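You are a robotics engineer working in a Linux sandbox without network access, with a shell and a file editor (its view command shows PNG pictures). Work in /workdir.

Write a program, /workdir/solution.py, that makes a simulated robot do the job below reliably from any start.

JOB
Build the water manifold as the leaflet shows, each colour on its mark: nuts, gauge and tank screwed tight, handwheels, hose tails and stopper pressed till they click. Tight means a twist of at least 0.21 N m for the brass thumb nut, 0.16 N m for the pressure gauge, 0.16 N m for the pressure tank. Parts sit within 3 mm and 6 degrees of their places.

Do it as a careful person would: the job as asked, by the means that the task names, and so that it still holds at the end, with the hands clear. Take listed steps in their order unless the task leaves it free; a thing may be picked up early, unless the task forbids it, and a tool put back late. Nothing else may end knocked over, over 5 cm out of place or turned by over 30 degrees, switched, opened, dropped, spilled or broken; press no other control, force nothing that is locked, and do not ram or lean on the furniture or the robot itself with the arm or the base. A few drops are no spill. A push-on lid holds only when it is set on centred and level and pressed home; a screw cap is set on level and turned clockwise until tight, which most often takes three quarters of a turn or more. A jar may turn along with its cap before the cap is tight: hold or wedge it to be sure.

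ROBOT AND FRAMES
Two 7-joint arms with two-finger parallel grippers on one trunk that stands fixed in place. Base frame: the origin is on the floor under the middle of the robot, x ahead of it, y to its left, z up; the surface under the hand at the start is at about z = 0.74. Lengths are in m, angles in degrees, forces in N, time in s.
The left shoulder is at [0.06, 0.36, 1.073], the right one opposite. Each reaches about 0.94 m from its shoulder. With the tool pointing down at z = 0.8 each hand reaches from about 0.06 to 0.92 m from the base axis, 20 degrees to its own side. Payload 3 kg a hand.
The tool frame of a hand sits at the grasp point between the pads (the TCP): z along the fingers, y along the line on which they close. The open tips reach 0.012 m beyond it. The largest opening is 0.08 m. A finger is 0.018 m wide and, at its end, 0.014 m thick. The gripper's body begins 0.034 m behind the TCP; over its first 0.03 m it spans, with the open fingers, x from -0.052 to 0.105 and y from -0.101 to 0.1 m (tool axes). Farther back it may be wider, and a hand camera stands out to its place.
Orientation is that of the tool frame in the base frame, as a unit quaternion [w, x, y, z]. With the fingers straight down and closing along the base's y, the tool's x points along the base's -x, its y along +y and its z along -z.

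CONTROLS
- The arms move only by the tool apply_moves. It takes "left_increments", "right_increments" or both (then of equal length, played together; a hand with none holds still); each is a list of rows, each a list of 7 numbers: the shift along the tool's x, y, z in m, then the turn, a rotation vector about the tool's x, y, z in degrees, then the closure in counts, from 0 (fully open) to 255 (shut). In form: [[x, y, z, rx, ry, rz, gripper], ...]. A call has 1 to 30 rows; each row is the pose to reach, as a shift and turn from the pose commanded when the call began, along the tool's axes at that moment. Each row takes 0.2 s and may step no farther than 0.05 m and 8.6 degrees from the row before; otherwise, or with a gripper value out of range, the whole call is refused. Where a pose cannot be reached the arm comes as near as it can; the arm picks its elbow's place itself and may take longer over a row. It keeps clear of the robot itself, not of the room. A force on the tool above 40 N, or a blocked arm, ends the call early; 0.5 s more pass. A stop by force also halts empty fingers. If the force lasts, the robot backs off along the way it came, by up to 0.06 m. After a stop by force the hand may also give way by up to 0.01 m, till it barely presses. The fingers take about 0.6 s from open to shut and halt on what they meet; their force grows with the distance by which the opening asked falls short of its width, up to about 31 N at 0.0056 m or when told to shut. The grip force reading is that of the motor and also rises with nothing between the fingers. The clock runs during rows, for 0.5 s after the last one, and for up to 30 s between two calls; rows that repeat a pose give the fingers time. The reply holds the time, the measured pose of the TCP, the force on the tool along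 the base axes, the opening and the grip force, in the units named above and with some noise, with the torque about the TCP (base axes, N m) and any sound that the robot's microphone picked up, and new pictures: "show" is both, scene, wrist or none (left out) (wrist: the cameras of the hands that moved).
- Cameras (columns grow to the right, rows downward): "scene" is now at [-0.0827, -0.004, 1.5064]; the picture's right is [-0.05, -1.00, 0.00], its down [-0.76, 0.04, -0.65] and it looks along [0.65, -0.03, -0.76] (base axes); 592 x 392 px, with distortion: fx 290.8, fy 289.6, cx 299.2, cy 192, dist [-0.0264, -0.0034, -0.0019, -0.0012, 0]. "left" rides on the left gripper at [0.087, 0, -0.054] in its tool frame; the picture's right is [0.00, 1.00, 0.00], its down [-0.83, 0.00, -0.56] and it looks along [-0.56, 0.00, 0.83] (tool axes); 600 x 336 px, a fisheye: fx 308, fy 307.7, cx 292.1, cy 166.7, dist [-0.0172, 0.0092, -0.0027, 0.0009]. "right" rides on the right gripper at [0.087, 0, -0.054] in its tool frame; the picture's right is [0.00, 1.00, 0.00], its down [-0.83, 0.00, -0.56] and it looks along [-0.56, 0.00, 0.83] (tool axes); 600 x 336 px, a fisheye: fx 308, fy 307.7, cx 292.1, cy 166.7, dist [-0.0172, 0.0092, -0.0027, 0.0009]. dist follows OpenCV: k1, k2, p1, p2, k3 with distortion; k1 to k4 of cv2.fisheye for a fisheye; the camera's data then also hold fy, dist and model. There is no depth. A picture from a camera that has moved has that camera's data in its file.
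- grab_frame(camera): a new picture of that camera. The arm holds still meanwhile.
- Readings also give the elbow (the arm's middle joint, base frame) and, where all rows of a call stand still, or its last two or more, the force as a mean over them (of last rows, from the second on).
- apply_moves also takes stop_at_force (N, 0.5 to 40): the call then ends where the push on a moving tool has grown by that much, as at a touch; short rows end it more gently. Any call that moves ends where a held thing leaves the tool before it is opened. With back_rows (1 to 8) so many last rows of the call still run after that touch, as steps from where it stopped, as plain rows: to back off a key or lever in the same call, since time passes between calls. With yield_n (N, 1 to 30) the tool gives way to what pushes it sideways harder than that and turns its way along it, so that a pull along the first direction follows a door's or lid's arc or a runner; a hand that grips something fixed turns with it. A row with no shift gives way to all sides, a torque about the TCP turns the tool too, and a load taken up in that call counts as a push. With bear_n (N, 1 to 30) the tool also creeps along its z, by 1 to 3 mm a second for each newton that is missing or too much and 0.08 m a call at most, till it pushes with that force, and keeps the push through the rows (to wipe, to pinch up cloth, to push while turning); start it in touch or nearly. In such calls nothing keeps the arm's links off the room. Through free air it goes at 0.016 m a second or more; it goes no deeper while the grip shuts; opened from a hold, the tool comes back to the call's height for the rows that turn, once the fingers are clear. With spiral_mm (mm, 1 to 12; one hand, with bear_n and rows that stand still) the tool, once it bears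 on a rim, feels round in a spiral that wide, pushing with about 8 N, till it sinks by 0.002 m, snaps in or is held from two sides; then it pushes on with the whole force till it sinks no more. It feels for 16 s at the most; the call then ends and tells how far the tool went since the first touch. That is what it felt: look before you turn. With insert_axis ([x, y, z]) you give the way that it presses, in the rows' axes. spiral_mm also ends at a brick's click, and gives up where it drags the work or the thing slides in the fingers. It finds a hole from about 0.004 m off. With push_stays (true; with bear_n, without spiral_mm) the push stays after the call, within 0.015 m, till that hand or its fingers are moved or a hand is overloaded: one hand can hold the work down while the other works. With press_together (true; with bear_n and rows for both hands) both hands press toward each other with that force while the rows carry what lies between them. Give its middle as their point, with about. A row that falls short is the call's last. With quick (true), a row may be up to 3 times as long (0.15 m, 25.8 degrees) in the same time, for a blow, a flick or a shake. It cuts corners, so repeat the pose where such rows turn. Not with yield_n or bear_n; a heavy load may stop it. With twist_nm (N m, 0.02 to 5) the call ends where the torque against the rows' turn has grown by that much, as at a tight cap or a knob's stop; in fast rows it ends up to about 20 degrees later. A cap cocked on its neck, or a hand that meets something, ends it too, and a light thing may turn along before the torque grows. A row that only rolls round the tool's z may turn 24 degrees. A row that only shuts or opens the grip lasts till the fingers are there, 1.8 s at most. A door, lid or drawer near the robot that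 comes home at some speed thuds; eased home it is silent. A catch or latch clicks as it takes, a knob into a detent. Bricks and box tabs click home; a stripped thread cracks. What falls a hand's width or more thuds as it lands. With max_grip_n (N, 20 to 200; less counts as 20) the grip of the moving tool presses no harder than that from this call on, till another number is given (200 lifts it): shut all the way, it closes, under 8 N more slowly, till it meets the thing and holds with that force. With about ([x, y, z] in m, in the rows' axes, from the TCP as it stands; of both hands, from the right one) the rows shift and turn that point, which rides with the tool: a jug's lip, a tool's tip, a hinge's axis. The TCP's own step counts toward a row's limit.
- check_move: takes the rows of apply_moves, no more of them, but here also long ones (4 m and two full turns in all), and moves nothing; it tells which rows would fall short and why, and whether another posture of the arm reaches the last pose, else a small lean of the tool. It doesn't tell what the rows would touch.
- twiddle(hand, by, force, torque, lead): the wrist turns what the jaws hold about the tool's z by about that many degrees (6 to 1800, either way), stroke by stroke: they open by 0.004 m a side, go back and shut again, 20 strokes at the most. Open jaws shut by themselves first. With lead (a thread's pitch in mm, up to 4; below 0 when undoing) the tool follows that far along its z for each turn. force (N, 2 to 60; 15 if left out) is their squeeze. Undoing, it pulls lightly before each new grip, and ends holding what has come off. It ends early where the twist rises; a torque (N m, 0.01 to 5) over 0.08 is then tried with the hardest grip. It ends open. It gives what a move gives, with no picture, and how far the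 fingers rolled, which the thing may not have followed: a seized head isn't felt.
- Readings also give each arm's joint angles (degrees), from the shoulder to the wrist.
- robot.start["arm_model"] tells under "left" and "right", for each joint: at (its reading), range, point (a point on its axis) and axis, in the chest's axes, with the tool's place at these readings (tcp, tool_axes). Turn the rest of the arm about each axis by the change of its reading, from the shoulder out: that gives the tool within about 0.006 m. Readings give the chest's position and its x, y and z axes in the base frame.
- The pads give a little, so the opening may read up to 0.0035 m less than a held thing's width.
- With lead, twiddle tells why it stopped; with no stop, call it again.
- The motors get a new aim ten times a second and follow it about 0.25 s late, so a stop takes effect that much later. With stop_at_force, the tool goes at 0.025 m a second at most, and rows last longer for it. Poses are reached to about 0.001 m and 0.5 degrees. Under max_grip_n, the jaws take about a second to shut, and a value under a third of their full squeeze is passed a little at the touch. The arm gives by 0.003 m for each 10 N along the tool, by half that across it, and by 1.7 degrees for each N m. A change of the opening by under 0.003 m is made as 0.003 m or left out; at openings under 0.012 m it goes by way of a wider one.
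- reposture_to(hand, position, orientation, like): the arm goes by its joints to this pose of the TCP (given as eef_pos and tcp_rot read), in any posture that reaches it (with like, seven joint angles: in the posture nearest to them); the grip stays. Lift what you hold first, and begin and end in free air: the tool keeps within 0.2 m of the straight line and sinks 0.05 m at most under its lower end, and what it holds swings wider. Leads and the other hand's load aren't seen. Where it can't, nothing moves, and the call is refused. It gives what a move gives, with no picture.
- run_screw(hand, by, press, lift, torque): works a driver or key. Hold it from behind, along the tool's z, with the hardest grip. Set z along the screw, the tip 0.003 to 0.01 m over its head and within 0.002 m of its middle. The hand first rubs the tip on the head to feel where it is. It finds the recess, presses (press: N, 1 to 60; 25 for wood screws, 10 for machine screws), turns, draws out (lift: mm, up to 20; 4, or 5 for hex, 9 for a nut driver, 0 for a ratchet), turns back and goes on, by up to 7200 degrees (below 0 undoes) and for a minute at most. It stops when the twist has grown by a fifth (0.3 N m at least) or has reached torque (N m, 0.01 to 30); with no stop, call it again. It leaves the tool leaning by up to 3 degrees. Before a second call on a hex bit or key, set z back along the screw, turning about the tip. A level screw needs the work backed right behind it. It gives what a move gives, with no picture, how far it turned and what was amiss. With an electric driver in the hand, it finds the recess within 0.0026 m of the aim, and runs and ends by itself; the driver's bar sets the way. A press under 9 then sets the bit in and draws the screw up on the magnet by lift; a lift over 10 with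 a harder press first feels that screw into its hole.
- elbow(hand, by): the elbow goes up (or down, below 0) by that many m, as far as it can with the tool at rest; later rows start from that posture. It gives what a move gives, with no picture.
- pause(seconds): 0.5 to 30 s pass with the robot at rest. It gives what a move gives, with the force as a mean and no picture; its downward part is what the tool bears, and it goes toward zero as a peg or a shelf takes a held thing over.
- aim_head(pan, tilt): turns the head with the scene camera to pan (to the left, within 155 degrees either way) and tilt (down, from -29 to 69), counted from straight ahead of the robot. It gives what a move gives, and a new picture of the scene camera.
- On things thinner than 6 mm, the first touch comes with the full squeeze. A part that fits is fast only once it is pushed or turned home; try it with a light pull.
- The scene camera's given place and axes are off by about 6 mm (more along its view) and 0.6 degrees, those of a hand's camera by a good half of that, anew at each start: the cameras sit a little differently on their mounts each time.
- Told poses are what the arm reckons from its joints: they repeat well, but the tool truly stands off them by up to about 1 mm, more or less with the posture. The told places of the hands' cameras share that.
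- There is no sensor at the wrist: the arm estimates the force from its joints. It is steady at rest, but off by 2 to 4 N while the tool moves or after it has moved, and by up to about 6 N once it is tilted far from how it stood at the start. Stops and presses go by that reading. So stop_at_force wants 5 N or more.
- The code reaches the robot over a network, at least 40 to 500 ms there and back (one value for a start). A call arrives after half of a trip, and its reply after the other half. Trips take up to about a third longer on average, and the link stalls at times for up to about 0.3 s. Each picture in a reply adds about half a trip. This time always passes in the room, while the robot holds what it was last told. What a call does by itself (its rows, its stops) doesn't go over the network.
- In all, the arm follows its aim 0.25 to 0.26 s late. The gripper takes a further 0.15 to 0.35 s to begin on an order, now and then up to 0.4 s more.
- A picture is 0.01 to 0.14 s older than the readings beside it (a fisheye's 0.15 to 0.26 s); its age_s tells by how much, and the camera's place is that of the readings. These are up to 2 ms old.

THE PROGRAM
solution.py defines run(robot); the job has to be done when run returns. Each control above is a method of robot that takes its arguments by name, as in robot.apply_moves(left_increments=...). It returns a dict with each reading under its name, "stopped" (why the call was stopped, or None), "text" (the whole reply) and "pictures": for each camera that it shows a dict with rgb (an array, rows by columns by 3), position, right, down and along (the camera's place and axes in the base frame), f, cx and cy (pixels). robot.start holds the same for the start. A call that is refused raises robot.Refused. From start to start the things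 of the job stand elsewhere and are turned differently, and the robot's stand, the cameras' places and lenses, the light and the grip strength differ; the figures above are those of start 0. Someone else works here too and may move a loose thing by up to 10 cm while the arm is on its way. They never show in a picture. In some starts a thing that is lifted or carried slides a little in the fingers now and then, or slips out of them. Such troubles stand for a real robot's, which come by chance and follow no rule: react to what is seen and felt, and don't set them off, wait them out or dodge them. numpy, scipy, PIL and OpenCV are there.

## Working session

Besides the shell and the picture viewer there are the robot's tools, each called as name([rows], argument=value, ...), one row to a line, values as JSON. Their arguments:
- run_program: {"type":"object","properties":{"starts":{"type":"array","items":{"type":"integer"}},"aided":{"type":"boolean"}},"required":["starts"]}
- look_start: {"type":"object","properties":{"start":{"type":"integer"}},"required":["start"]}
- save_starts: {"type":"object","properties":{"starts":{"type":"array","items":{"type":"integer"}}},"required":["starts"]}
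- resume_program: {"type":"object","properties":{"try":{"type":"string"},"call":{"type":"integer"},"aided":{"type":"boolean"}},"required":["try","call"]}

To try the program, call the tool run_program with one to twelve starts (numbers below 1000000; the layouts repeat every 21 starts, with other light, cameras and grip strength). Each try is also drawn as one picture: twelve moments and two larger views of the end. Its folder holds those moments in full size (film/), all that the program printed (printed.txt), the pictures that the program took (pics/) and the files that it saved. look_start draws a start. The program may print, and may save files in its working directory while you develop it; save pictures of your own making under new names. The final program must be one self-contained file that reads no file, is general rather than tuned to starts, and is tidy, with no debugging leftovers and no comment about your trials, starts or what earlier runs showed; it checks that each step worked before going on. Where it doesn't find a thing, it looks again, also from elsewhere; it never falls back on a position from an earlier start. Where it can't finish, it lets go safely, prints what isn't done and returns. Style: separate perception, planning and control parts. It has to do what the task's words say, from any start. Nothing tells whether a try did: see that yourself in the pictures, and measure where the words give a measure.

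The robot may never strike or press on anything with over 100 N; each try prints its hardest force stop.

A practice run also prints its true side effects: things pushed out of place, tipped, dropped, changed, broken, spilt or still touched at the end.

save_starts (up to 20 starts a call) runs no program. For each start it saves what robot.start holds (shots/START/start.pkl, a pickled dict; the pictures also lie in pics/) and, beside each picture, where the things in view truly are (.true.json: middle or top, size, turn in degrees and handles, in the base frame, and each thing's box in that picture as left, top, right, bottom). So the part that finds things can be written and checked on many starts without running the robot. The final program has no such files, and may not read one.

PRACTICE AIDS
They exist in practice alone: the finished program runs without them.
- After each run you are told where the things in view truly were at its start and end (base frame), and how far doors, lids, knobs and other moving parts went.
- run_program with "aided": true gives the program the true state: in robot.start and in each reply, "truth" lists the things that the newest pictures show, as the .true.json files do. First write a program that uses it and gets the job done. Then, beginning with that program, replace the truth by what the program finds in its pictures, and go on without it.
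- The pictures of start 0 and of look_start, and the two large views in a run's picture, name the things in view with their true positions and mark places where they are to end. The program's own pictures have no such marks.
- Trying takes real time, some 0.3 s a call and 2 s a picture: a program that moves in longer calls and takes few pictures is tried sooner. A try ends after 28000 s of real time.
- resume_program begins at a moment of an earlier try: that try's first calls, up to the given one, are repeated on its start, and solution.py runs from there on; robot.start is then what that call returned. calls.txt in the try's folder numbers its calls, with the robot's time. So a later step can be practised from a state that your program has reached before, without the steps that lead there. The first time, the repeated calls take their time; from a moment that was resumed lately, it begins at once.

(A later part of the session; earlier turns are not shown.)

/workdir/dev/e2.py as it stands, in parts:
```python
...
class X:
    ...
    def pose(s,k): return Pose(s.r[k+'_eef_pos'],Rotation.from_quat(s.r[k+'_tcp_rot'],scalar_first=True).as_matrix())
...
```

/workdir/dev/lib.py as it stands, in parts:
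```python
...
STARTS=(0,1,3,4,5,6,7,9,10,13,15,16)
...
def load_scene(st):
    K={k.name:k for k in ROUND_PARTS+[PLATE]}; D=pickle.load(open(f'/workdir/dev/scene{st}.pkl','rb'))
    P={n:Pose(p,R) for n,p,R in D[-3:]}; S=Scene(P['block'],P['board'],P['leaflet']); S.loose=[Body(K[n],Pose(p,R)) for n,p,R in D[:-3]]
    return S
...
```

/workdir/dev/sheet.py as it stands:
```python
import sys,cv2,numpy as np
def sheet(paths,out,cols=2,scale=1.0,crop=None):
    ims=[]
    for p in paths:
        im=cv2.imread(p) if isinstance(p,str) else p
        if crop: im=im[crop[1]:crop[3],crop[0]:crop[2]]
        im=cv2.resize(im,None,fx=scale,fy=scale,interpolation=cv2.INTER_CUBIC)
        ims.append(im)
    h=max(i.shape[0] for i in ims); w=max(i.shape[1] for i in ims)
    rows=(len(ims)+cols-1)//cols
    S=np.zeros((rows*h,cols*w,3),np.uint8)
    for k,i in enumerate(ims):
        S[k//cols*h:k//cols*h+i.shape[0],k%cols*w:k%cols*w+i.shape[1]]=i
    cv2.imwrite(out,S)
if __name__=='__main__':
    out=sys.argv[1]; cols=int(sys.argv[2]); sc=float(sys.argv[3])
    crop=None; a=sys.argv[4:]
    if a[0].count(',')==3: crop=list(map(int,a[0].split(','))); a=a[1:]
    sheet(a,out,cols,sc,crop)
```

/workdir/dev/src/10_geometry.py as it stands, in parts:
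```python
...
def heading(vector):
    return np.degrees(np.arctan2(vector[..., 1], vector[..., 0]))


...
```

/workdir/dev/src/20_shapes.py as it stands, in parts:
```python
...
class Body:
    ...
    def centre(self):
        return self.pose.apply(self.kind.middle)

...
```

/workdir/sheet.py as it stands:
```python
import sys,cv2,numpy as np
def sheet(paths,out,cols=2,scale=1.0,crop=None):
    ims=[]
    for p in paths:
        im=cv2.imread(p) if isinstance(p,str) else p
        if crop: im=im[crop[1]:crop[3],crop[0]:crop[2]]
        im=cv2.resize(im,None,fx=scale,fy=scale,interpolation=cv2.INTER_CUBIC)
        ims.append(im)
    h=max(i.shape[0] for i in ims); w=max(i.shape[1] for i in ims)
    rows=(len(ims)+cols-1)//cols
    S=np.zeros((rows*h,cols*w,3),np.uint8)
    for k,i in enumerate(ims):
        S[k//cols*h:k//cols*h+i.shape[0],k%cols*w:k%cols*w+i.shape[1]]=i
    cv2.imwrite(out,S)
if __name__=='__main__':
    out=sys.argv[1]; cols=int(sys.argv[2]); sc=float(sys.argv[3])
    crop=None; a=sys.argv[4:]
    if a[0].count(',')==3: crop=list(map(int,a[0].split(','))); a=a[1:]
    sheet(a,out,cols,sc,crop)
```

View /workdir/start0/pics/000_scene.png

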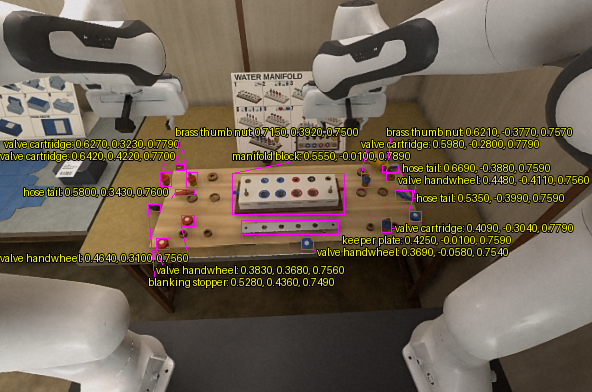

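```bash
cd /workdir; cat dev/base.py; ls runs runs/011*; python3 -c "
import sys; sys.path.insert(0,'dev')
from lib import *
for st in STARTS:
    S=load_scene(st); print(st,'block',S.block.p,round(heading(S.block.x)),'board',S.board.p,round(heading(S.board.x)),'leaf',S.leaflet.p, round(heading(S.leaflet.x)))
    print('   ',' | '.join('%s %s t%d y%d'%(b.kind.name.replace('pressure ','').replace('hose ',''),(b.centre[:2]*100).round().astype(int),b.tilt,heading(b.pose.z)) for b in S.loose))
"
```

```text
import numpy as np, cv2, pickle, time
from scipy.spatial.transform import Rotation as Rot

def unit(v):
    v=np.asarray(v,float); return v/np.linalg.norm(v)
def q2R(q): return Rot.from_quat([q[1],q[2],q[3],q[0]]).as_matrix()
def R2q(R):
    q=Rot.from_matrix(R).as_quat(); return [q[3],q[0],q[1],q[2]]
def rot(axis,deg): return Rot.from_rotvec(unit(axis)*np.radians(deg)).as_matrix()
DOWN=np.diag([-1.,1,-1])
def down(yaw=0,tilt=0): return rot([0,0,1],yaw)@DOWN@rot([0,1,0],tilt)
CAM_P=np.array([0.087,0,-0.054]); CAM_R=np.array([[0,1,0],[-0.8267,0,-0.5627],[-0.5627,0,0.8267]]).T

class Cam:
    def __init__(s,d):
        s.p=np.array(d['position'],float); s.R=np.array([d['right'],d['down'],d['along']],float).T
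        s.f=d['f']; s.fy=d.get('fy',d['f']); s.cx=d['cx']; s.cy=d['cy']; s.dist=np.array(d['dist'],float); s.fish=d['model']=='fisheye'
        s.rgb=d.get('rgb')
        s.K=np.array([[s.f,0,s.cx],[0,s.fy,s.cy],[0,0,1]])
    def project(s,P):
        P=np.atleast_2d(P); Q=(P-s.p)@s.R
        if s.fish:
            r=np.hypot(Q[:,0],Q[:,1])+1e-12; t=np.arctan2(r,Q[:,2]); k=s.dist
            td=t*(1+k[0]*t**2+k[1]*t**4+k[2]*t**6+k[3]*t**8)
            return np.c_[s.cx+s.f*td*Q[:,0]/r,s.cy+s.fy*td*Q[:,1]/r]
        return cv2.projectPoints(Q,np.zeros(3),np.zeros(3),s.K,s.dist)[0][:,0]
    def ray(s,uv):
        uv=np.atleast_2d(np.asarray(uv,float))
        if s.fish:
            x=(uv[:,0]-s.cx)/s.f; y=(uv[:,1]-s.cy)/s.fy; td=np.hypot(x,y)+1e-12; t=td.copy(); k=s.dist
            for _ in range(6): t=td/(1+k[0]*t**2+k[1]*t**4+k[2]*t**6+k[3]*t**8)
            d=np.c_[np.sin(t)*x/td,np.sin(t)*y/td,np.cos(t)]
        else:
            n=cv2.undistortPoints(uv[:,None],s.K,s.dist)[:,0]; d=np.c_[n,np.ones(len(n))]; d/=np.linalg.norm(d,axis=1)[:,None]
        return d@s.R.T
    def on_z(s,uv,z):
        d=s.ray(uv); return s.p+d*((z-s.p[2])/d[:,2])[:,None]

def extra(r):
    return [l for l in r['text'].split('\n') if not l.startswith(('left_','right_','time_s','chest','head pan','left joints allow','right joints allow','stops so far'))]

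class Arm:
    verbose=False
    def __init__(s,robot,side):
        s.r=robot; s.side=side; s.last=robot.start; s.sync(); s.grip=int(np.clip(round(255*(1-s.gap/0.08)),0,255))
    @property
    def mp(s): return np.array(s.last[s.side+'_eef_pos'])
    @property
    def mR(s): return q2R(s.last[s.side+'_tcp_rot'])
    @property
    def gap(s): return s.last[s.side+'_finger_gap']
    @property
    def force(s): return np.array(s.last[s.side+'_wrist_force'])
    def sync(s): s.p=s.mp; s.R=s.mR
    def rows(s,poses):
        return [list(s.R.T@(p-s.p))+list(np.degrees(Rot.from_matrix(s.R.T@R).as_rotvec()))+[g] for p,R,g in poses]
    def send(s,poses,**kw):
        rows=[[float(x) for x in r] for r in s.rows(poses)]
        s.last=s.r.apply_moves(**{s.side+'_increments':rows},**kw)
        s.p,s.R,s.grip=poses[-1]
        e=s.mp-s.p; er=np.degrees(Rot.from_matrix(s.R.T@s.mR).magnitude())
        if s.verbose or s.last['stopped'] or extra(s.last) or np.linalg.norm(e)>0.003: say(s.side,'n',len(rows),'t',s.last['time_s'],'err',(e*1000).round(1),round(er,2),'gap',s.gap,'F',s.force,'q',s.last[s.side+'_joint angles'],s.last['stopped'], extra(s.last))
        if s.last['stopped'] or np.linalg.norm(e)>0.002 or er>1: s.sync()
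        return s.last
    def go(s,p=None,R=None,grip=None,step=0.04,turn=8.0,hold=0,**kw):
        p=s.p if p is None else np.array(p,float); R=s.R if R is None else R; g=s.grip if grip is None else grip
        rv=Rot.from_matrix(s.R.T@R).as_rotvec()
        n=int(max(1,np.ceil(np.linalg.norm(p-s.p)/step),np.ceil(np.degrees(np.linalg.norm(rv))/turn)))
        poses=[(s.p+(p-s.p)*(i/n),s.R@Rot.from_rotvec(rv*i/n).as_matrix(),g) for i in range(1,n+1)]+[(p,R,g)]*hold
        s.grip=g
        while poses:
            k=dict(kw)
            if len(poses)>30: k.pop('show',None)
            r=s.send(poses[:30],**k); poses=poses[30:]
            if r['stopped']: break
        return r
    def look(s,p=None,R=None,tag='',**kw):
        r=s.go(p,R,hold=2,show='wrist',**kw)
        if s.side not in r['pictures']: r=s.go(hold=1,show='wrist')
        r['tag']=tag; LOG.append(r); return r['pictures'][s.side]
    def see(s,t,yaw,d,tilt=0,tag='',roll=0):
        R=rot(rot([0,0,1],yaw)@[1,0,0],roll)@down(yaw,tilt); cp=np.array(t)-d*(R@CAM_R[:,2]); return s.look(cp-R@CAM_P,R,tag)
    def cam_to(s,cp,target,yaw=0):
        a=unit(np.array(target)-cp); right=rot([0,0,1],yaw)@np.array([0,1.,0]); right=unit(right-a*(a@right)); dn=np.cross(a,right)
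        R=np.c_[right,dn,a]@CAM_R.T
        return np.array(cp)-R@CAM_P,R

LOG=[]
def dump(): pickle.dump(LOG,open('log.pkl','wb'))
def truth(robot,name):
    return [t for t in robot.start['truth'] if name in t['name']]

def say(*a):
    with open('log.txt','a') as f: print(*a,file=f)
runs:
002_start1
003_start0
004_start0
005_start0
005_start13
005_start2
006_start0
006_start1
006_start10
006_start13
006_start15
006_start16
006_start3
006_start4
006_start5
006_start6
006_start7
006_start9
007_start10
007_start13
007_start15
008_start0
009_start0
010_start0
010_start6
011_start0
011_start6

runs/011_start0:
calls.txt
film
film.png
log.pkl
log.txt
pics
printed.txt
solution.py

runs/011_start6:
calls.txt
film
film.png
log.pkl
log.txt
pics
printed.txt
solution.py
0 block [ 0.56 -0.01  0.8 ] -90 board [ 0.54 -0.01  0.75] -90 leaf [ 0.77 -0.03  0.74] -90
    keeper plate [42 -1] t7 y-179 | tank [ 69 -35] t91 y35 | gauge [72  7] t0 y-131 | red tail [58 34] t89 y-80 | blue handwheel [ 45 -41] t0 y113 | red handwheel [46 31] t0 y83 | blue tail [ 53 -40] t88 y-131 | red handwheel [38 37] t0 y176 | blue handwheel [37 -6] t42 y-179 | thumb nut [ 62 -37] t0 y-58 | red cartridge [62 32] t0 y-148 | red cartridge [64 42] t0 y-97 | blue cartridge [ 41 -30] t0 y-124 | blue cartridge [ 60 -28] t0 y166 | blanking stopper [52 44] t78 y-111 | thumb nut [71 39] t13 y-4 | blue tail [ 67 -39] t88 y-74
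1 block [0.58 0.02 0.8 ] -90 board [0.56 0.02 0.75] -90 leaf [0.77 0.07 0.74] -89
    keeper plate [45  2] t7 y-179 | tank [ 77 -27] t91 y-20 | gauge [70 32] t0 y38 | red tail [40 32] t90 y174 | blue tail [ 40 -26] t90 y-122 | blue tail [ 65 -31] t90 y-13 | blue handwheel [ 50 -35] t0 y35 | blue handwheel [ 42 -16] t0 y-28 | red handwheel [66 43] t0 y91 | red cartridge [58 42] t0 y-86 | red cartridge [50 43] t0 y-91 | thumb nut [ 56 -38] t0 y-46 | blanking stopper [36  4] t79 y46 | red handwheel [39 15] t36 y179 | thumb nut [43 42] t0 y15 | blue cartridge [ 36 -19] t0 y93 | blue cartridge [ 57 -27] t0 y142
3 block [0.46 0.04 0.8 ] -90 board [0.44 0.04 0.75] -90 leaf [0.68 0.15 0.74] -92
    keeper plate [32  4] t8 y179 | tank [59 -9] t91 y-146 | gauge [59 17] t0 y-6 | blue handwheel [ 38 -31] t0 y-113 | red tail [45 45] t89 y-17 | blue tail [ 32 -15] t89 y-53 | blue tail [ 40 -40] t78 y87 | blue handwheel [ 42 -20] t0 y-65 | red handwheel [32 25] t0 y154 | red handwheel [26 27] t18 y-175 | thumb nut [ 53 -35] t0 y3 | red cartridge [49 36] t0 y176 | blanking stopper [31 32] t79 y4 | red cartridge [32 43] t0 y-115 | thumb nut [60 45] t0 y-22 | blue cartridge [ 48 -24] t0 y104 | blue cartridge [ 45 -43] t82 y-93
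4 block [ 0.61 -0.11  0.8 ] -90 board [ 0.59 -0.11  0.75] -90 leaf [ 0.82 -0.1   0.74] -93
    keeper plate [ 47 -11] t4 y-179 | tank [ 74 -12] t90 y-129 | gauge [72  9] t0 y-14 | red tail [41  3] t89 y-92 | blue tail [ 69 -43] t89 y-78 | blue handwheel [ 50 -45] t0 y-78 | red handwheel [47  9] t0 y160 | blue tail [ 50 -31] t89 y88 | red handwheel [45 28] t0 y39 | red cartridge [63 11] t0 y70 | thumb nut [62 18] t0 y47 | red cartridge [52 28] t0 y-91 | blue handwheel [ 42 -41] t36 y-177 | thumb nut [ 60 -49] t0 y-76 | blanking stopper [57 29] t78 y51 | blue cartridge [ 75 -42] t0 y-157 | blue cartridge [ 79 -50] t81 y-5
5 block [0.52 0.01 0.8 ] -90 board [0.5  0.01 0.75] -90 leaf [0.74 0.06 0.74] -79
    keeper plate [39  1] t7 y179 | tank [ 64 -15] t91 y-72 | red tail [32  8] t79 y-18 | gauge [65 27] t0 y8 | blue tail [ 35 -33] t90 y-95 | blue tail [ 32 -39] t81 y45 | blue handwheel [ 31 -26] t0 y-47 | red handwheel [40 40] t0 y66 | red handwheel [54 42] t0 y78 | thumb nut [55 36] t0 y31 | thumb nut [ 42 -35] t0 y-93 | red cartridge [38 21] t0 y-63 | blue handwheel [ 46 -42] t38 y-88 | red cartridge [65 42] t0 y-178 | blue cartridge [ 32 -17] t0 y88 | blue cartridge [ 64 -37] t0 y97 | blanking stopper [54 29] t81 y49
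6 block [ 0.62 -0.08  0.8 ] 83 board [ 0.59 -0.11  0.75] -90 leaf [ 0.84 -0.04  0.74] -91
    keeper plate [ 47 -11] t7 y-178 | tank [ 82 -20] t90 y88 | gauge [76  2] t0 y-16 | blue handwheel [ 47 -47] t0 y8 | blue tail [ 58 -50] t89 y0 | blue tail [ 44 -29] t88 y125 | red handwheel [53 27] t0 y48 | red handwheel [52 19] t0 y5 | blue handwheel [ 51 -32] t0 y-56 | thumb nut [72 21] t0 y-26 | red tail [61 14] t0 y138 | blue cartridge [ 41 -51] t0 y102 | blanking stopper [65 23] t79 y12 | red cartridge [44 25] t0 y24 | blue cartridge [ 73 -46] t0 y81 | thumb nut [ 73 -53] t70 y-81 | red cartridge [61 36] t81 y91
7 block [ 0.61 -0.06  0.8 ] -90 board [ 0.59 -0.06  0.75] -90 leaf [ 0.84 -0.07  0.74] -85
    keeper plate [48 -6] t7 y-179 | tank [80 -8] t91 y-43 | red tail [40 11] t90 y135 | gauge [74 22] t0 y148 | blue tail [ 48 -41] t90 y170 | blue tail [ 44 -43] t91 y-18 | blue handwheel [ 66 -44] t0 y-56 | red handwheel [51 20] t0 y64 | blue handwheel [ 42 -33] t39 y-176 | red cartridge [59 24] t0 y-55 | red cartridge [43 35] t0 y-176 | thumb nut [ 70 -49] t13 y-86 | thumb nut [58 37] t17 y87 | blanking stopper [68 34] t76 y-23 | blue cartridge [ 51 -52] t81 y-119 | red handwheel [42  6] t38 y176 | blue cartridge [ 77 -41] t0 y170
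9 block [ 0.62 -0.18  0.8 ] -89 board [ 0.6  -0.18  0.75] -89 leaf [ 0.84 -0.24  0.74] -82
    keeper plate [ 48 -18] t7 y-179 | tank [ 74 -23] t90 y132 | blue handwheel [ 45 -50] t0 y-64 | red tail [57  6] t89 y-121 | blue tail [ 65 -57] t88 y51 | blue tail [ 47 -36] t90 y-104 | red handwheel [74 17] t0 y112 | thumb nut [ 57 -59] t0 y-33 | red cartridge [64 10] t0 y104 | blue handwheel [ 76 -53] t0 y-74 | gauge [ 79 -10] t79 y3 | thumb nut [54 27] t0 y71 | blue cartridge [ 59 -50] t0 y-129 | red handwheel [77 23] t38 y0 | blanking stopper [72 29] t78 y161 | blue cartridge [ 50 -59] t0 y94 | red cartridge [49 15] t0 y-48
10 block [ 0.56 -0.06  0.8 ] -90 board [ 0.54 -0.06  0.75] -90 leaf [0.79 0.01 0.74] -93
    keeper plate [42 -6] t7 y-179 | tank [70 -7] t90 y122 | gauge [74 22] t0 y63 | blue handwheel [ 36 -13] t15 y-170 | blue tail [ 36 -34] t89 y-96 | red tail [41 32] t89 y-148 | blue tail [ 58 -34] t89 y158 | red handwheel [64 33] t0 y-126 | red handwheel [36 -1] t0 y0 | blue handwheel [ 40 -26] t0 y75 | red cartridge [58 32] t0 y-177 | blanking stopper [49 20] t79 y19 | thumb nut [39 13] t0 y56 | blue cartridge [ 41 -47] t0 y77 | red cartridge [52 39] t81 y75 | blue cartridge [ 64 -52] t82 y-88 | thumb nut [ 72 -48] t13 y-3
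13 block [ 0.59 -0.15  0.8 ] 80 board [ 0.54 -0.16  0.75] -90 leaf [ 0.79 -0.22  0.74] -88
    keeper plate [ 42 -16] t8 y-178 | tank [ 62 -39] t91 y172 | gauge [88 -4] t84 y106 | blue tail [ 52 -49] t88 y96 | red tail [49 24] t88 y-122 | blue tail [ 38 -55] t89 y-24 | blue handwheel [ 56 -53] t0 y51 | blue handwheel [ 40 -36] t0 y-66 | red handwheel [41 24] t0 y2 | thumb nut [ 61 -56] t0 y-7 | thumb nut [62 16] t0 y48 | red cartridge [40 11] t0 y5 | red handwheel [36  0] t21 y173 | red cartridge [69 28] t0 y-71 | blue cartridge [ 55 -44] t0 y-139 | blue cartridge [ 47 -57] t0 y66 | blanking stopper [71 20] t55 y-167
15 block [ 0.51 -0.16  0.8 ] -89 board [ 0.49 -0.15  0.75] -89 leaf [ 0.72 -0.2   0.74] -100
    keeper plate [ 38 -16] t7 y-178 | tank [ 59 -38] t91 y114 | gauge [57 11] t0 y-51 | blue tail [ 47 -54] t88 y20 | red tail [37 25] t91 y-141 | blue handwheel [ 35 -54] t0 y92 | blue handwheel [ 54 -53] t0 y63 | red handwheel [52 24] t0 y-154 | red handwheel [32 -8] t41 y179 | thumb nut [46  9] t0 y65 | thumb nut [ 31 -37] t172 y113 | red cartridge [41 24] t0 y157 | red cartridge [41 11] t0 y-128 | blue tail [ 79 -50] t88 y-85 | blue cartridge [ 54 -47] t0 y-10 | blanking stopper [61 25] t78 y-171 | blue cartridge [ 39 -34] t0 y88
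16 block [ 0.44 -0.02  0.8 ] -90 board [ 0.43 -0.02  0.75] -90 leaf [ 0.69 -0.05  0.74] -97
    keeper plate [31 -2] t8 y179 | tank [59 -1] t90 y-120 | gauge [55 18] t0 y13 | blue tail [ 48 -29] t90 y74 | red tail [27 16] t89 y-50 | blue tail [ 47 -39] t89 y0 | red handwheel [34 28] t0 y107 | red handwheel [33 18] t0 y155 | blue handwheel [ 46 -24] t0 y-58 | thumb nut [48 35] t0 y35 | red cartridge [55 37] t0 y81 | thumb nut [ 31 -41] t0 y-30 | blue handwheel [ 50 -45] t40 y-89 | blue cartridge [ 29 -22] t0 y103 | red cartridge [65 32] t82 y0 | blue cartridge [ 58 -49] t82 y-88 | blanking stopper [28 36] t78 y137
```

View /workdir/runs/011_start0/film.png

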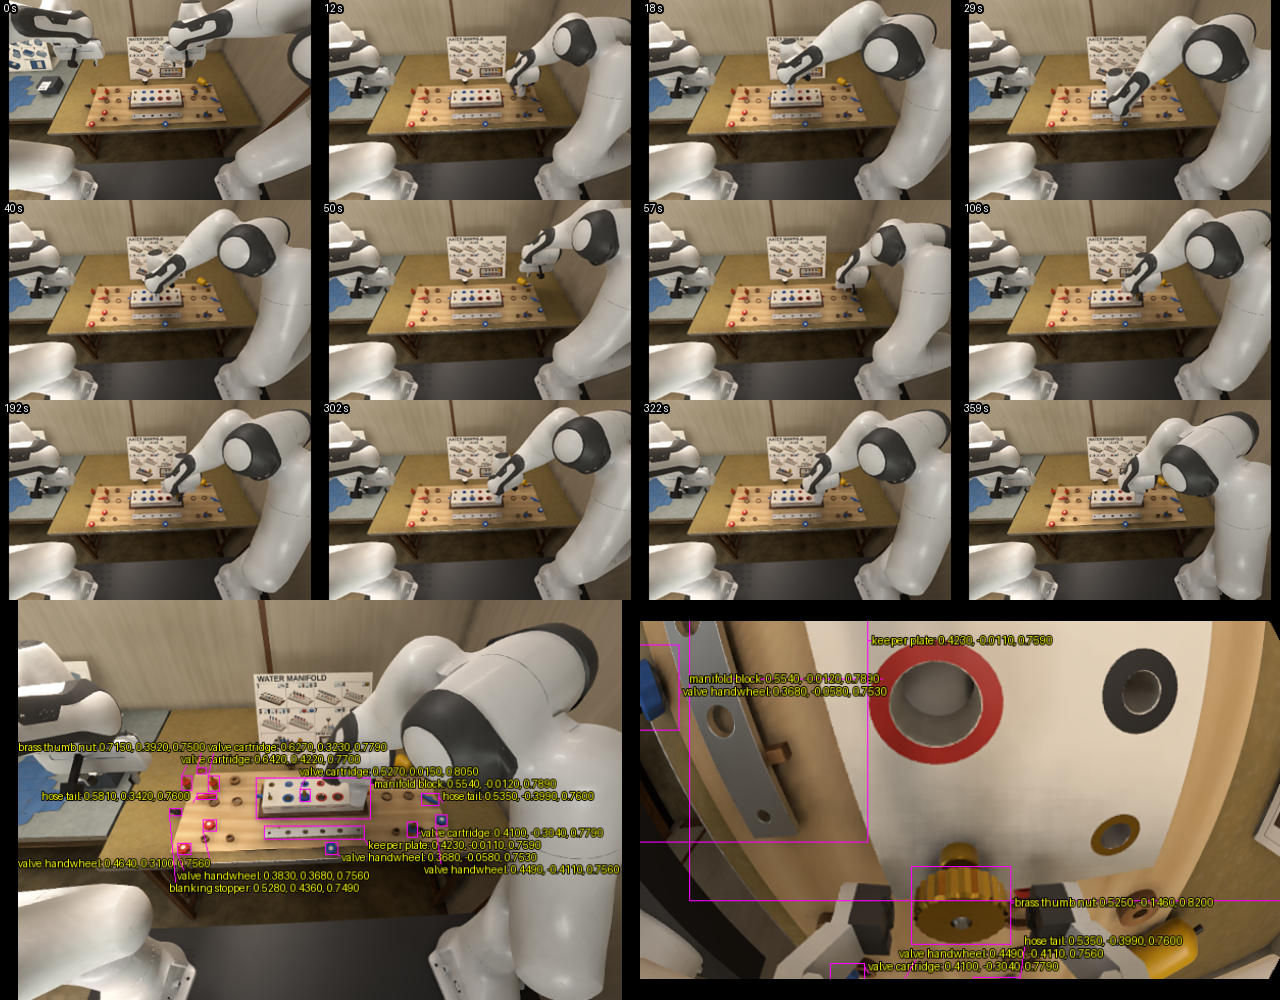

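```bash
cd /workdir; cut -c1-330 runs/011_start0/log.txt | head -60; echo; cut -c1-330 runs/011_start6/log.txt | head -30; head -c 1500 runs/011_start0/calls.txt; ls runs/011_start0/pics | head -20
```

```text
== cartridge
gripped gap 0.0113 30.8
lifted 0.0113 [-0.2, -0.4, -1.4]
15 46 apply_moves {'stop_at_force': 8} t 23.6 [0.527, 0.0159, 0.8201] spin 90 gap 0.0113 F [-0.5, 0.8, 1.7] T [-0.1, -0.12, 0.23] stopped in row 12 (right hand): the force on the tool changed by as much as was asked; the []
   truth [([0.528, 0.017, 0.806], 0, 14.0, [0.775, 0.836])]
   truth [([0.527, 0.017, 0.805], 0, 14.0, [0.775, 0.836])]
== plate
gripped gap 0.0313 30.5
lifted 0.0313 [-0.6, -0.3, -1.6]
26 75 apply_moves {} t 36.8 [0.4244, -0.0104, 0.8994] spin 90 gap 0.0 F [-0.3, -0.3, -1.0] T [-0.21, -0.1, -0.24] stopped in row 3 (right hand): the held thing left the tool; the commanded pose is now the []
   truth []
30 86 apply_moves {'stop_at_force': 8, 'show': 'wrist'} t 43.5 [0.5266, -0.0103, 0.8108] spin 90 gap 0.0 F [-0.9, -0.1, 1.9] T [0.07, 0.06, 0.26] stopped in row 14 (right hand): the force on the tool changed by as much as was asked; the []
   truth []
   truth []
== nut
gripped gap 0.0279 31.0
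lifted 0.0279 [-0.8, 0.3, -1.8]
45 129 apply_moves {'stop_at_force': 6, 'show': 'wrist'} t 66.3 [0.5265, -0.1441, 0.8314] spin 0 gap 0.0277 F [-0.3, -0.8, 2.5] T [0.11, -0.22, 0.11] stopped in row 13 (right hand): the force on the tool changed by as much as was asked; the []
   truth [([0.527, -0.144, 0.826], 0, -166.0, [0.818, 0.834])]
46 219 twiddle {'hand': 'right', 'by': 540, 'force': 20, 'torque': 0.3, 'lead': 2.0} t 106.5 [0.5265, -0.1441, 0.8306] spin -1 gap 0.0437 F [-1.4, 0.9, 0.8] T [-0.28, -0.21, 0.1]  ['fingers rolled: 540.0', 'strokes: 5']
   truth [([0.527, -0.144, 0.824], 0, 14.0, [0.816, 0.832])]
48 322 twiddle {'hand': 'right', 'by': 540, 'force': 20, 'torque': 0.3, 'lead': 2.0} t 148.4 [0.5255, -0.1446, 0.8301] spin -1 gap 0.0437 F [-1.1, -0.8, -1.7] T [-0.01, -0.07, 0.08]  ['fingers rolled: 540.0', 'strokes: 5']
   truth [([0.527, -0.144, 0.823], 0, -166.0, [0.815, 0.831])]
50 429 twiddle {'hand': 'right', 'by': 540, 'force': 20, 'torque': 0.3, 'lead': 2.0} t 191.6 [0.5255, -0.1445, 0.8296] spin -2 gap 0.0437 F [-1.4, -0.1, -0.4] T [-0.2, -0.33, -0.06]  ['fingers rolled: 540.0', 'strokes: 5']
   truth [([0.527, -0.144, 0.821], 0, 13.0, [0.813, 0.829])]
52 540 twiddle {'hand': 'right', 'by': 540, 'force': 20, 'torque': 0.3, 'lead': 2.0} t 234.7 [0.5262, -0.1444, 0.8292] spin -2 gap 0.0428 F [-2.8, -1.0, 0.4] T [-0.11, -0.33, 0.12]  ['fingers rolled: 540.0', 'strokes: 5']
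   truth [([0.527, -0.144, 0.82], 0, -165.0, [0.812, 0.828])]
54 715 twiddle {'hand': 'right', 'by': 540, 'force': 20, 'torque': 0.3, 'lead': 2.0} t 302.5 [0.526, -0.1453, 0.8296] spin 82 gap 0.043 F [-1.4, -0.3, 0.0] T [-0.18, -0.1, 0.1] the twist at the wrist rose to the torque asked for ['fingers rolled: 455.0', 'strokes: 8']
   truth [([0.527, -0.145, 0.82], 0, -168.0, [0.812, 0.828])]
56 743 twiddle {'hand': 'right', 'by': 90, 'force': 20, 'torque': 0.35, 'lead': 2.0} t 312.7 [0.526, -0.1458, 0.8286] spin -8 gap 0.0441 F [-1.5, -1.1, 0.6] T [0.12, -0.08, -0.07]  ['fingers rolled: 90.0', 'strokes: 2']
   truth [([0.527, -0.145, 0.82], 0, -168.0, [0.812, 0.828])]
57 770 twiddle {'hand': 'right', 'by': 90, 'force': 20, 'torque': 0.5, 'lead': 2.0} t 322.1 [0.5259, -0.1458, 0.8287] spin -98 gap 0.0443 F [0.3, 0.5, -0.3] T [-0.2, -0.06, 0.02]  ['fingers rolled: 90.0', 'strokes: 2']
   truth [([0.526, -0.145, 0.82], 0, -168.0, [0.812, 0.828])]
58 817 twiddle {'hand': 'right', 'by': 90, 'force': 20, 'torque': 0.7, 'lead': 2.0} t 343.9 [0.5254, -0.146, 0.829] spin -68 gap 0.0441 F [-1.1, -0.6, -1.3] T [-0.26, -0.34, -0.04]  ['fingers rolled: 90.0', 'strokes: 2']
   truth [([0.526, -0.146, 0.82], 0, -168.0, [0.812, 0.828])]
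59 853 twiddle {'hand': 'right', 'by': 90, 'force': 20, 'torque': 1.0, 'lead': 2.0} t 358.8 [0.5245, -0.1463, 0.8295] spin -98 gap 0.0441 F [-2.0, -0.5, -0.2] T [-0.05, -0.34, -0.06]  ['fingers rolled: 90.0', 'strokes: 2']
   truth [([0.525, -0.146, 0.82], 0, -168.0, [0.812, 0.828])]

== gauge
gripped gap 0.0407 39.6
lifted 0.0407 [-0.9, -1.9, -2.2]
15 45 apply_moves {'stop_at_force': 6, 'show': 'wrist'} t 24.8 [0.5753, -0.2153, 0.8391] spin 0 gap 0.0407 F [-0.4, -1.4, -0.8] T [0.06, -0.06, 0.02] stopped in row 7 (left hand): the force on the tool changed by as much as was asked; the c []
16 114 twiddle {'hand': 'left', 'by': 540, 'force': 20, 'torque': 0.25, 'lead': 2.0} t 56.9 [0.576, -0.2149, 0.837] spin 180 gap 0.063 F [-0.3, -1.1, -0.1] T [0.12, -0.05, -0.01]  ['fingers rolled: 540.0', 'strokes: 4']
   truth []
18 198 twiddle {'hand': 'left', 'by': 540, 'force': 20, 'torque': 0.25, 'lead': 2.0} t 101.1 [0.5758, -0.2148, 0.8345] spin 180 gap 0.0619 F [0.1, -2.9, -1.6] T [0.15, -0.07, -0.11]  ['fingers rolled: 540.0', 'strokes: 4']
   truth []
20 257 twiddle {'hand': 'left', 'by': 540, 'force': 20, 'torque': 0.25, 'lead': 2.0} t 130.3 [0.5763, -0.215, 0.8332] spin 171 gap 0.0623 F [0.7, -1.6, 0.7] T [0.13, 0.0, -0.19] the twist at the wrist rose to the torque asked for ['fingers rolled: 206.0', 'strokes: 3']
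   truth []
26 304 twiddle {'hand': 'left', 'by': 90, 'force': 20, 'torque': 0.35, 'lead': 2.0} t 159.5 [0.5765, -0.2149, 0.8338] spin -6 gap 0.0619 F [-1.1, -2.0, -2.2] T [0.21, -0.19, -0.09] the twist at the wrist rose to the torque asked for ['fingers rolled: 1.0', 'strokes: 2']
   truth []
27 358 twiddle {'hand': 'left', 'by': 90, 'force': 20, 'torque': 0.5, 'lead': 2.0} t 180.2 [0.5759, -0.2154, 0.8332] spin -100 gap 0.0623 F [-0.2, -0.8, -1.7] T [0.06, 0.0, -0.02]  ['fingers rolled: 90.0', 'strokes: 3']
   truth []
28 387 twiddle {'hand': 'left', 'by': 90, 'force': 20, 'torque': 0.7, 'lead': 2.0} t 190.3 [0.5744, -0.2147, 0.8338] spin 170 gap 0.0634 F [0.1, -1.4, -1.4] T [0.08, -0.01, -0.04]  ['fingers rolled: 90.0', 'strokes: 2']
   truth []
29 432 twiddle {'hand': 'left', 'by': 90, 'force': 20, 'torque': 1.0, 'lead': 2.0} t 207.1 [0.5757, -0.2152, 0.835] spin 141 gap 0.0623 F [-1.7, -1.9, -1.7] T [0.19, -0.17, -0.04]  ['fingers rolled: 90.0', 'strokes: 2']
   truth []
1 1.2 s apply_moves
2 2.6 s apply_moves
3 3.4 s apply_moves
4 6.4 s apply_moves
5 7.4 s apply_moves
6 8.3 s apply_moves
7 9.6 s apply_moves
8 10.6 s apply_moves
9 12.5 s apply_moves
10 13.9 s apply_moves
11 14.9 s apply_moves
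12 17.7 s apply_moves
13 19.4 s apply_moves
14 20.4 s apply_moves
15 23.6 s apply_moves
16 24.8 s apply_moves
17 26.1 s apply_moves
18 27.0 s apply_moves
19 28.2 s apply_moves
20 29.1 s apply_moves
21 30.1 s apply_moves
22 31.4 s apply_moves
23 32.4 s apply_moves
24 34.2 s apply_moves
25 35.6 s apply_moves
26 36.8 s apply_moves
27 38.0 s apply_moves
28 39.0 s apply_moves
29 40.0 s apply_moves
30 43.5 s apply_moves
31 45.1 s apply_moves
32 46.5 s apply_moves
33 47.3 s apply_moves
34 50.3 s apply_moves
35 51.3 s apply_moves
36 52.3 s apply_moves
37 53.5 s apply_moves
38 54.5 s apply_moves
39 56.5 s apply_moves
40 58.1 s apply_moves
41 59.4 s apply_moves
42 61.2 s apply_moves
43 62.2 s apply_moves
44 63.2 s apply_moves
45 66.3 s apply_moves
46 106.5 s twiddle
47 107.5 s apply_moves
48 148.4 s twiddle
49 149.4 s apply_moves
50 191.6 s twiddle
51 192.6 s apply_moves
52 234.7 s twiddle
53 235.7 s apply_moves
54 302.5 s twiddle
55 303.5 s apply_moves
56 312.7 s twiddle
57 322.1 s twiddle
58 343.9 s twiddle
59 358.8 s twiddle
000_left.json
000_left.png
000_right.json
000_right.png
000_scene.json
000_scene.png
007_right.json
007_right.png
009_right.json
009_right.png
012_right.json
012_right.png
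017_right.json
017_right.png
021_right.json
021_right.png
026_right.json
026_right.png
028_right.json
028_right.png
```

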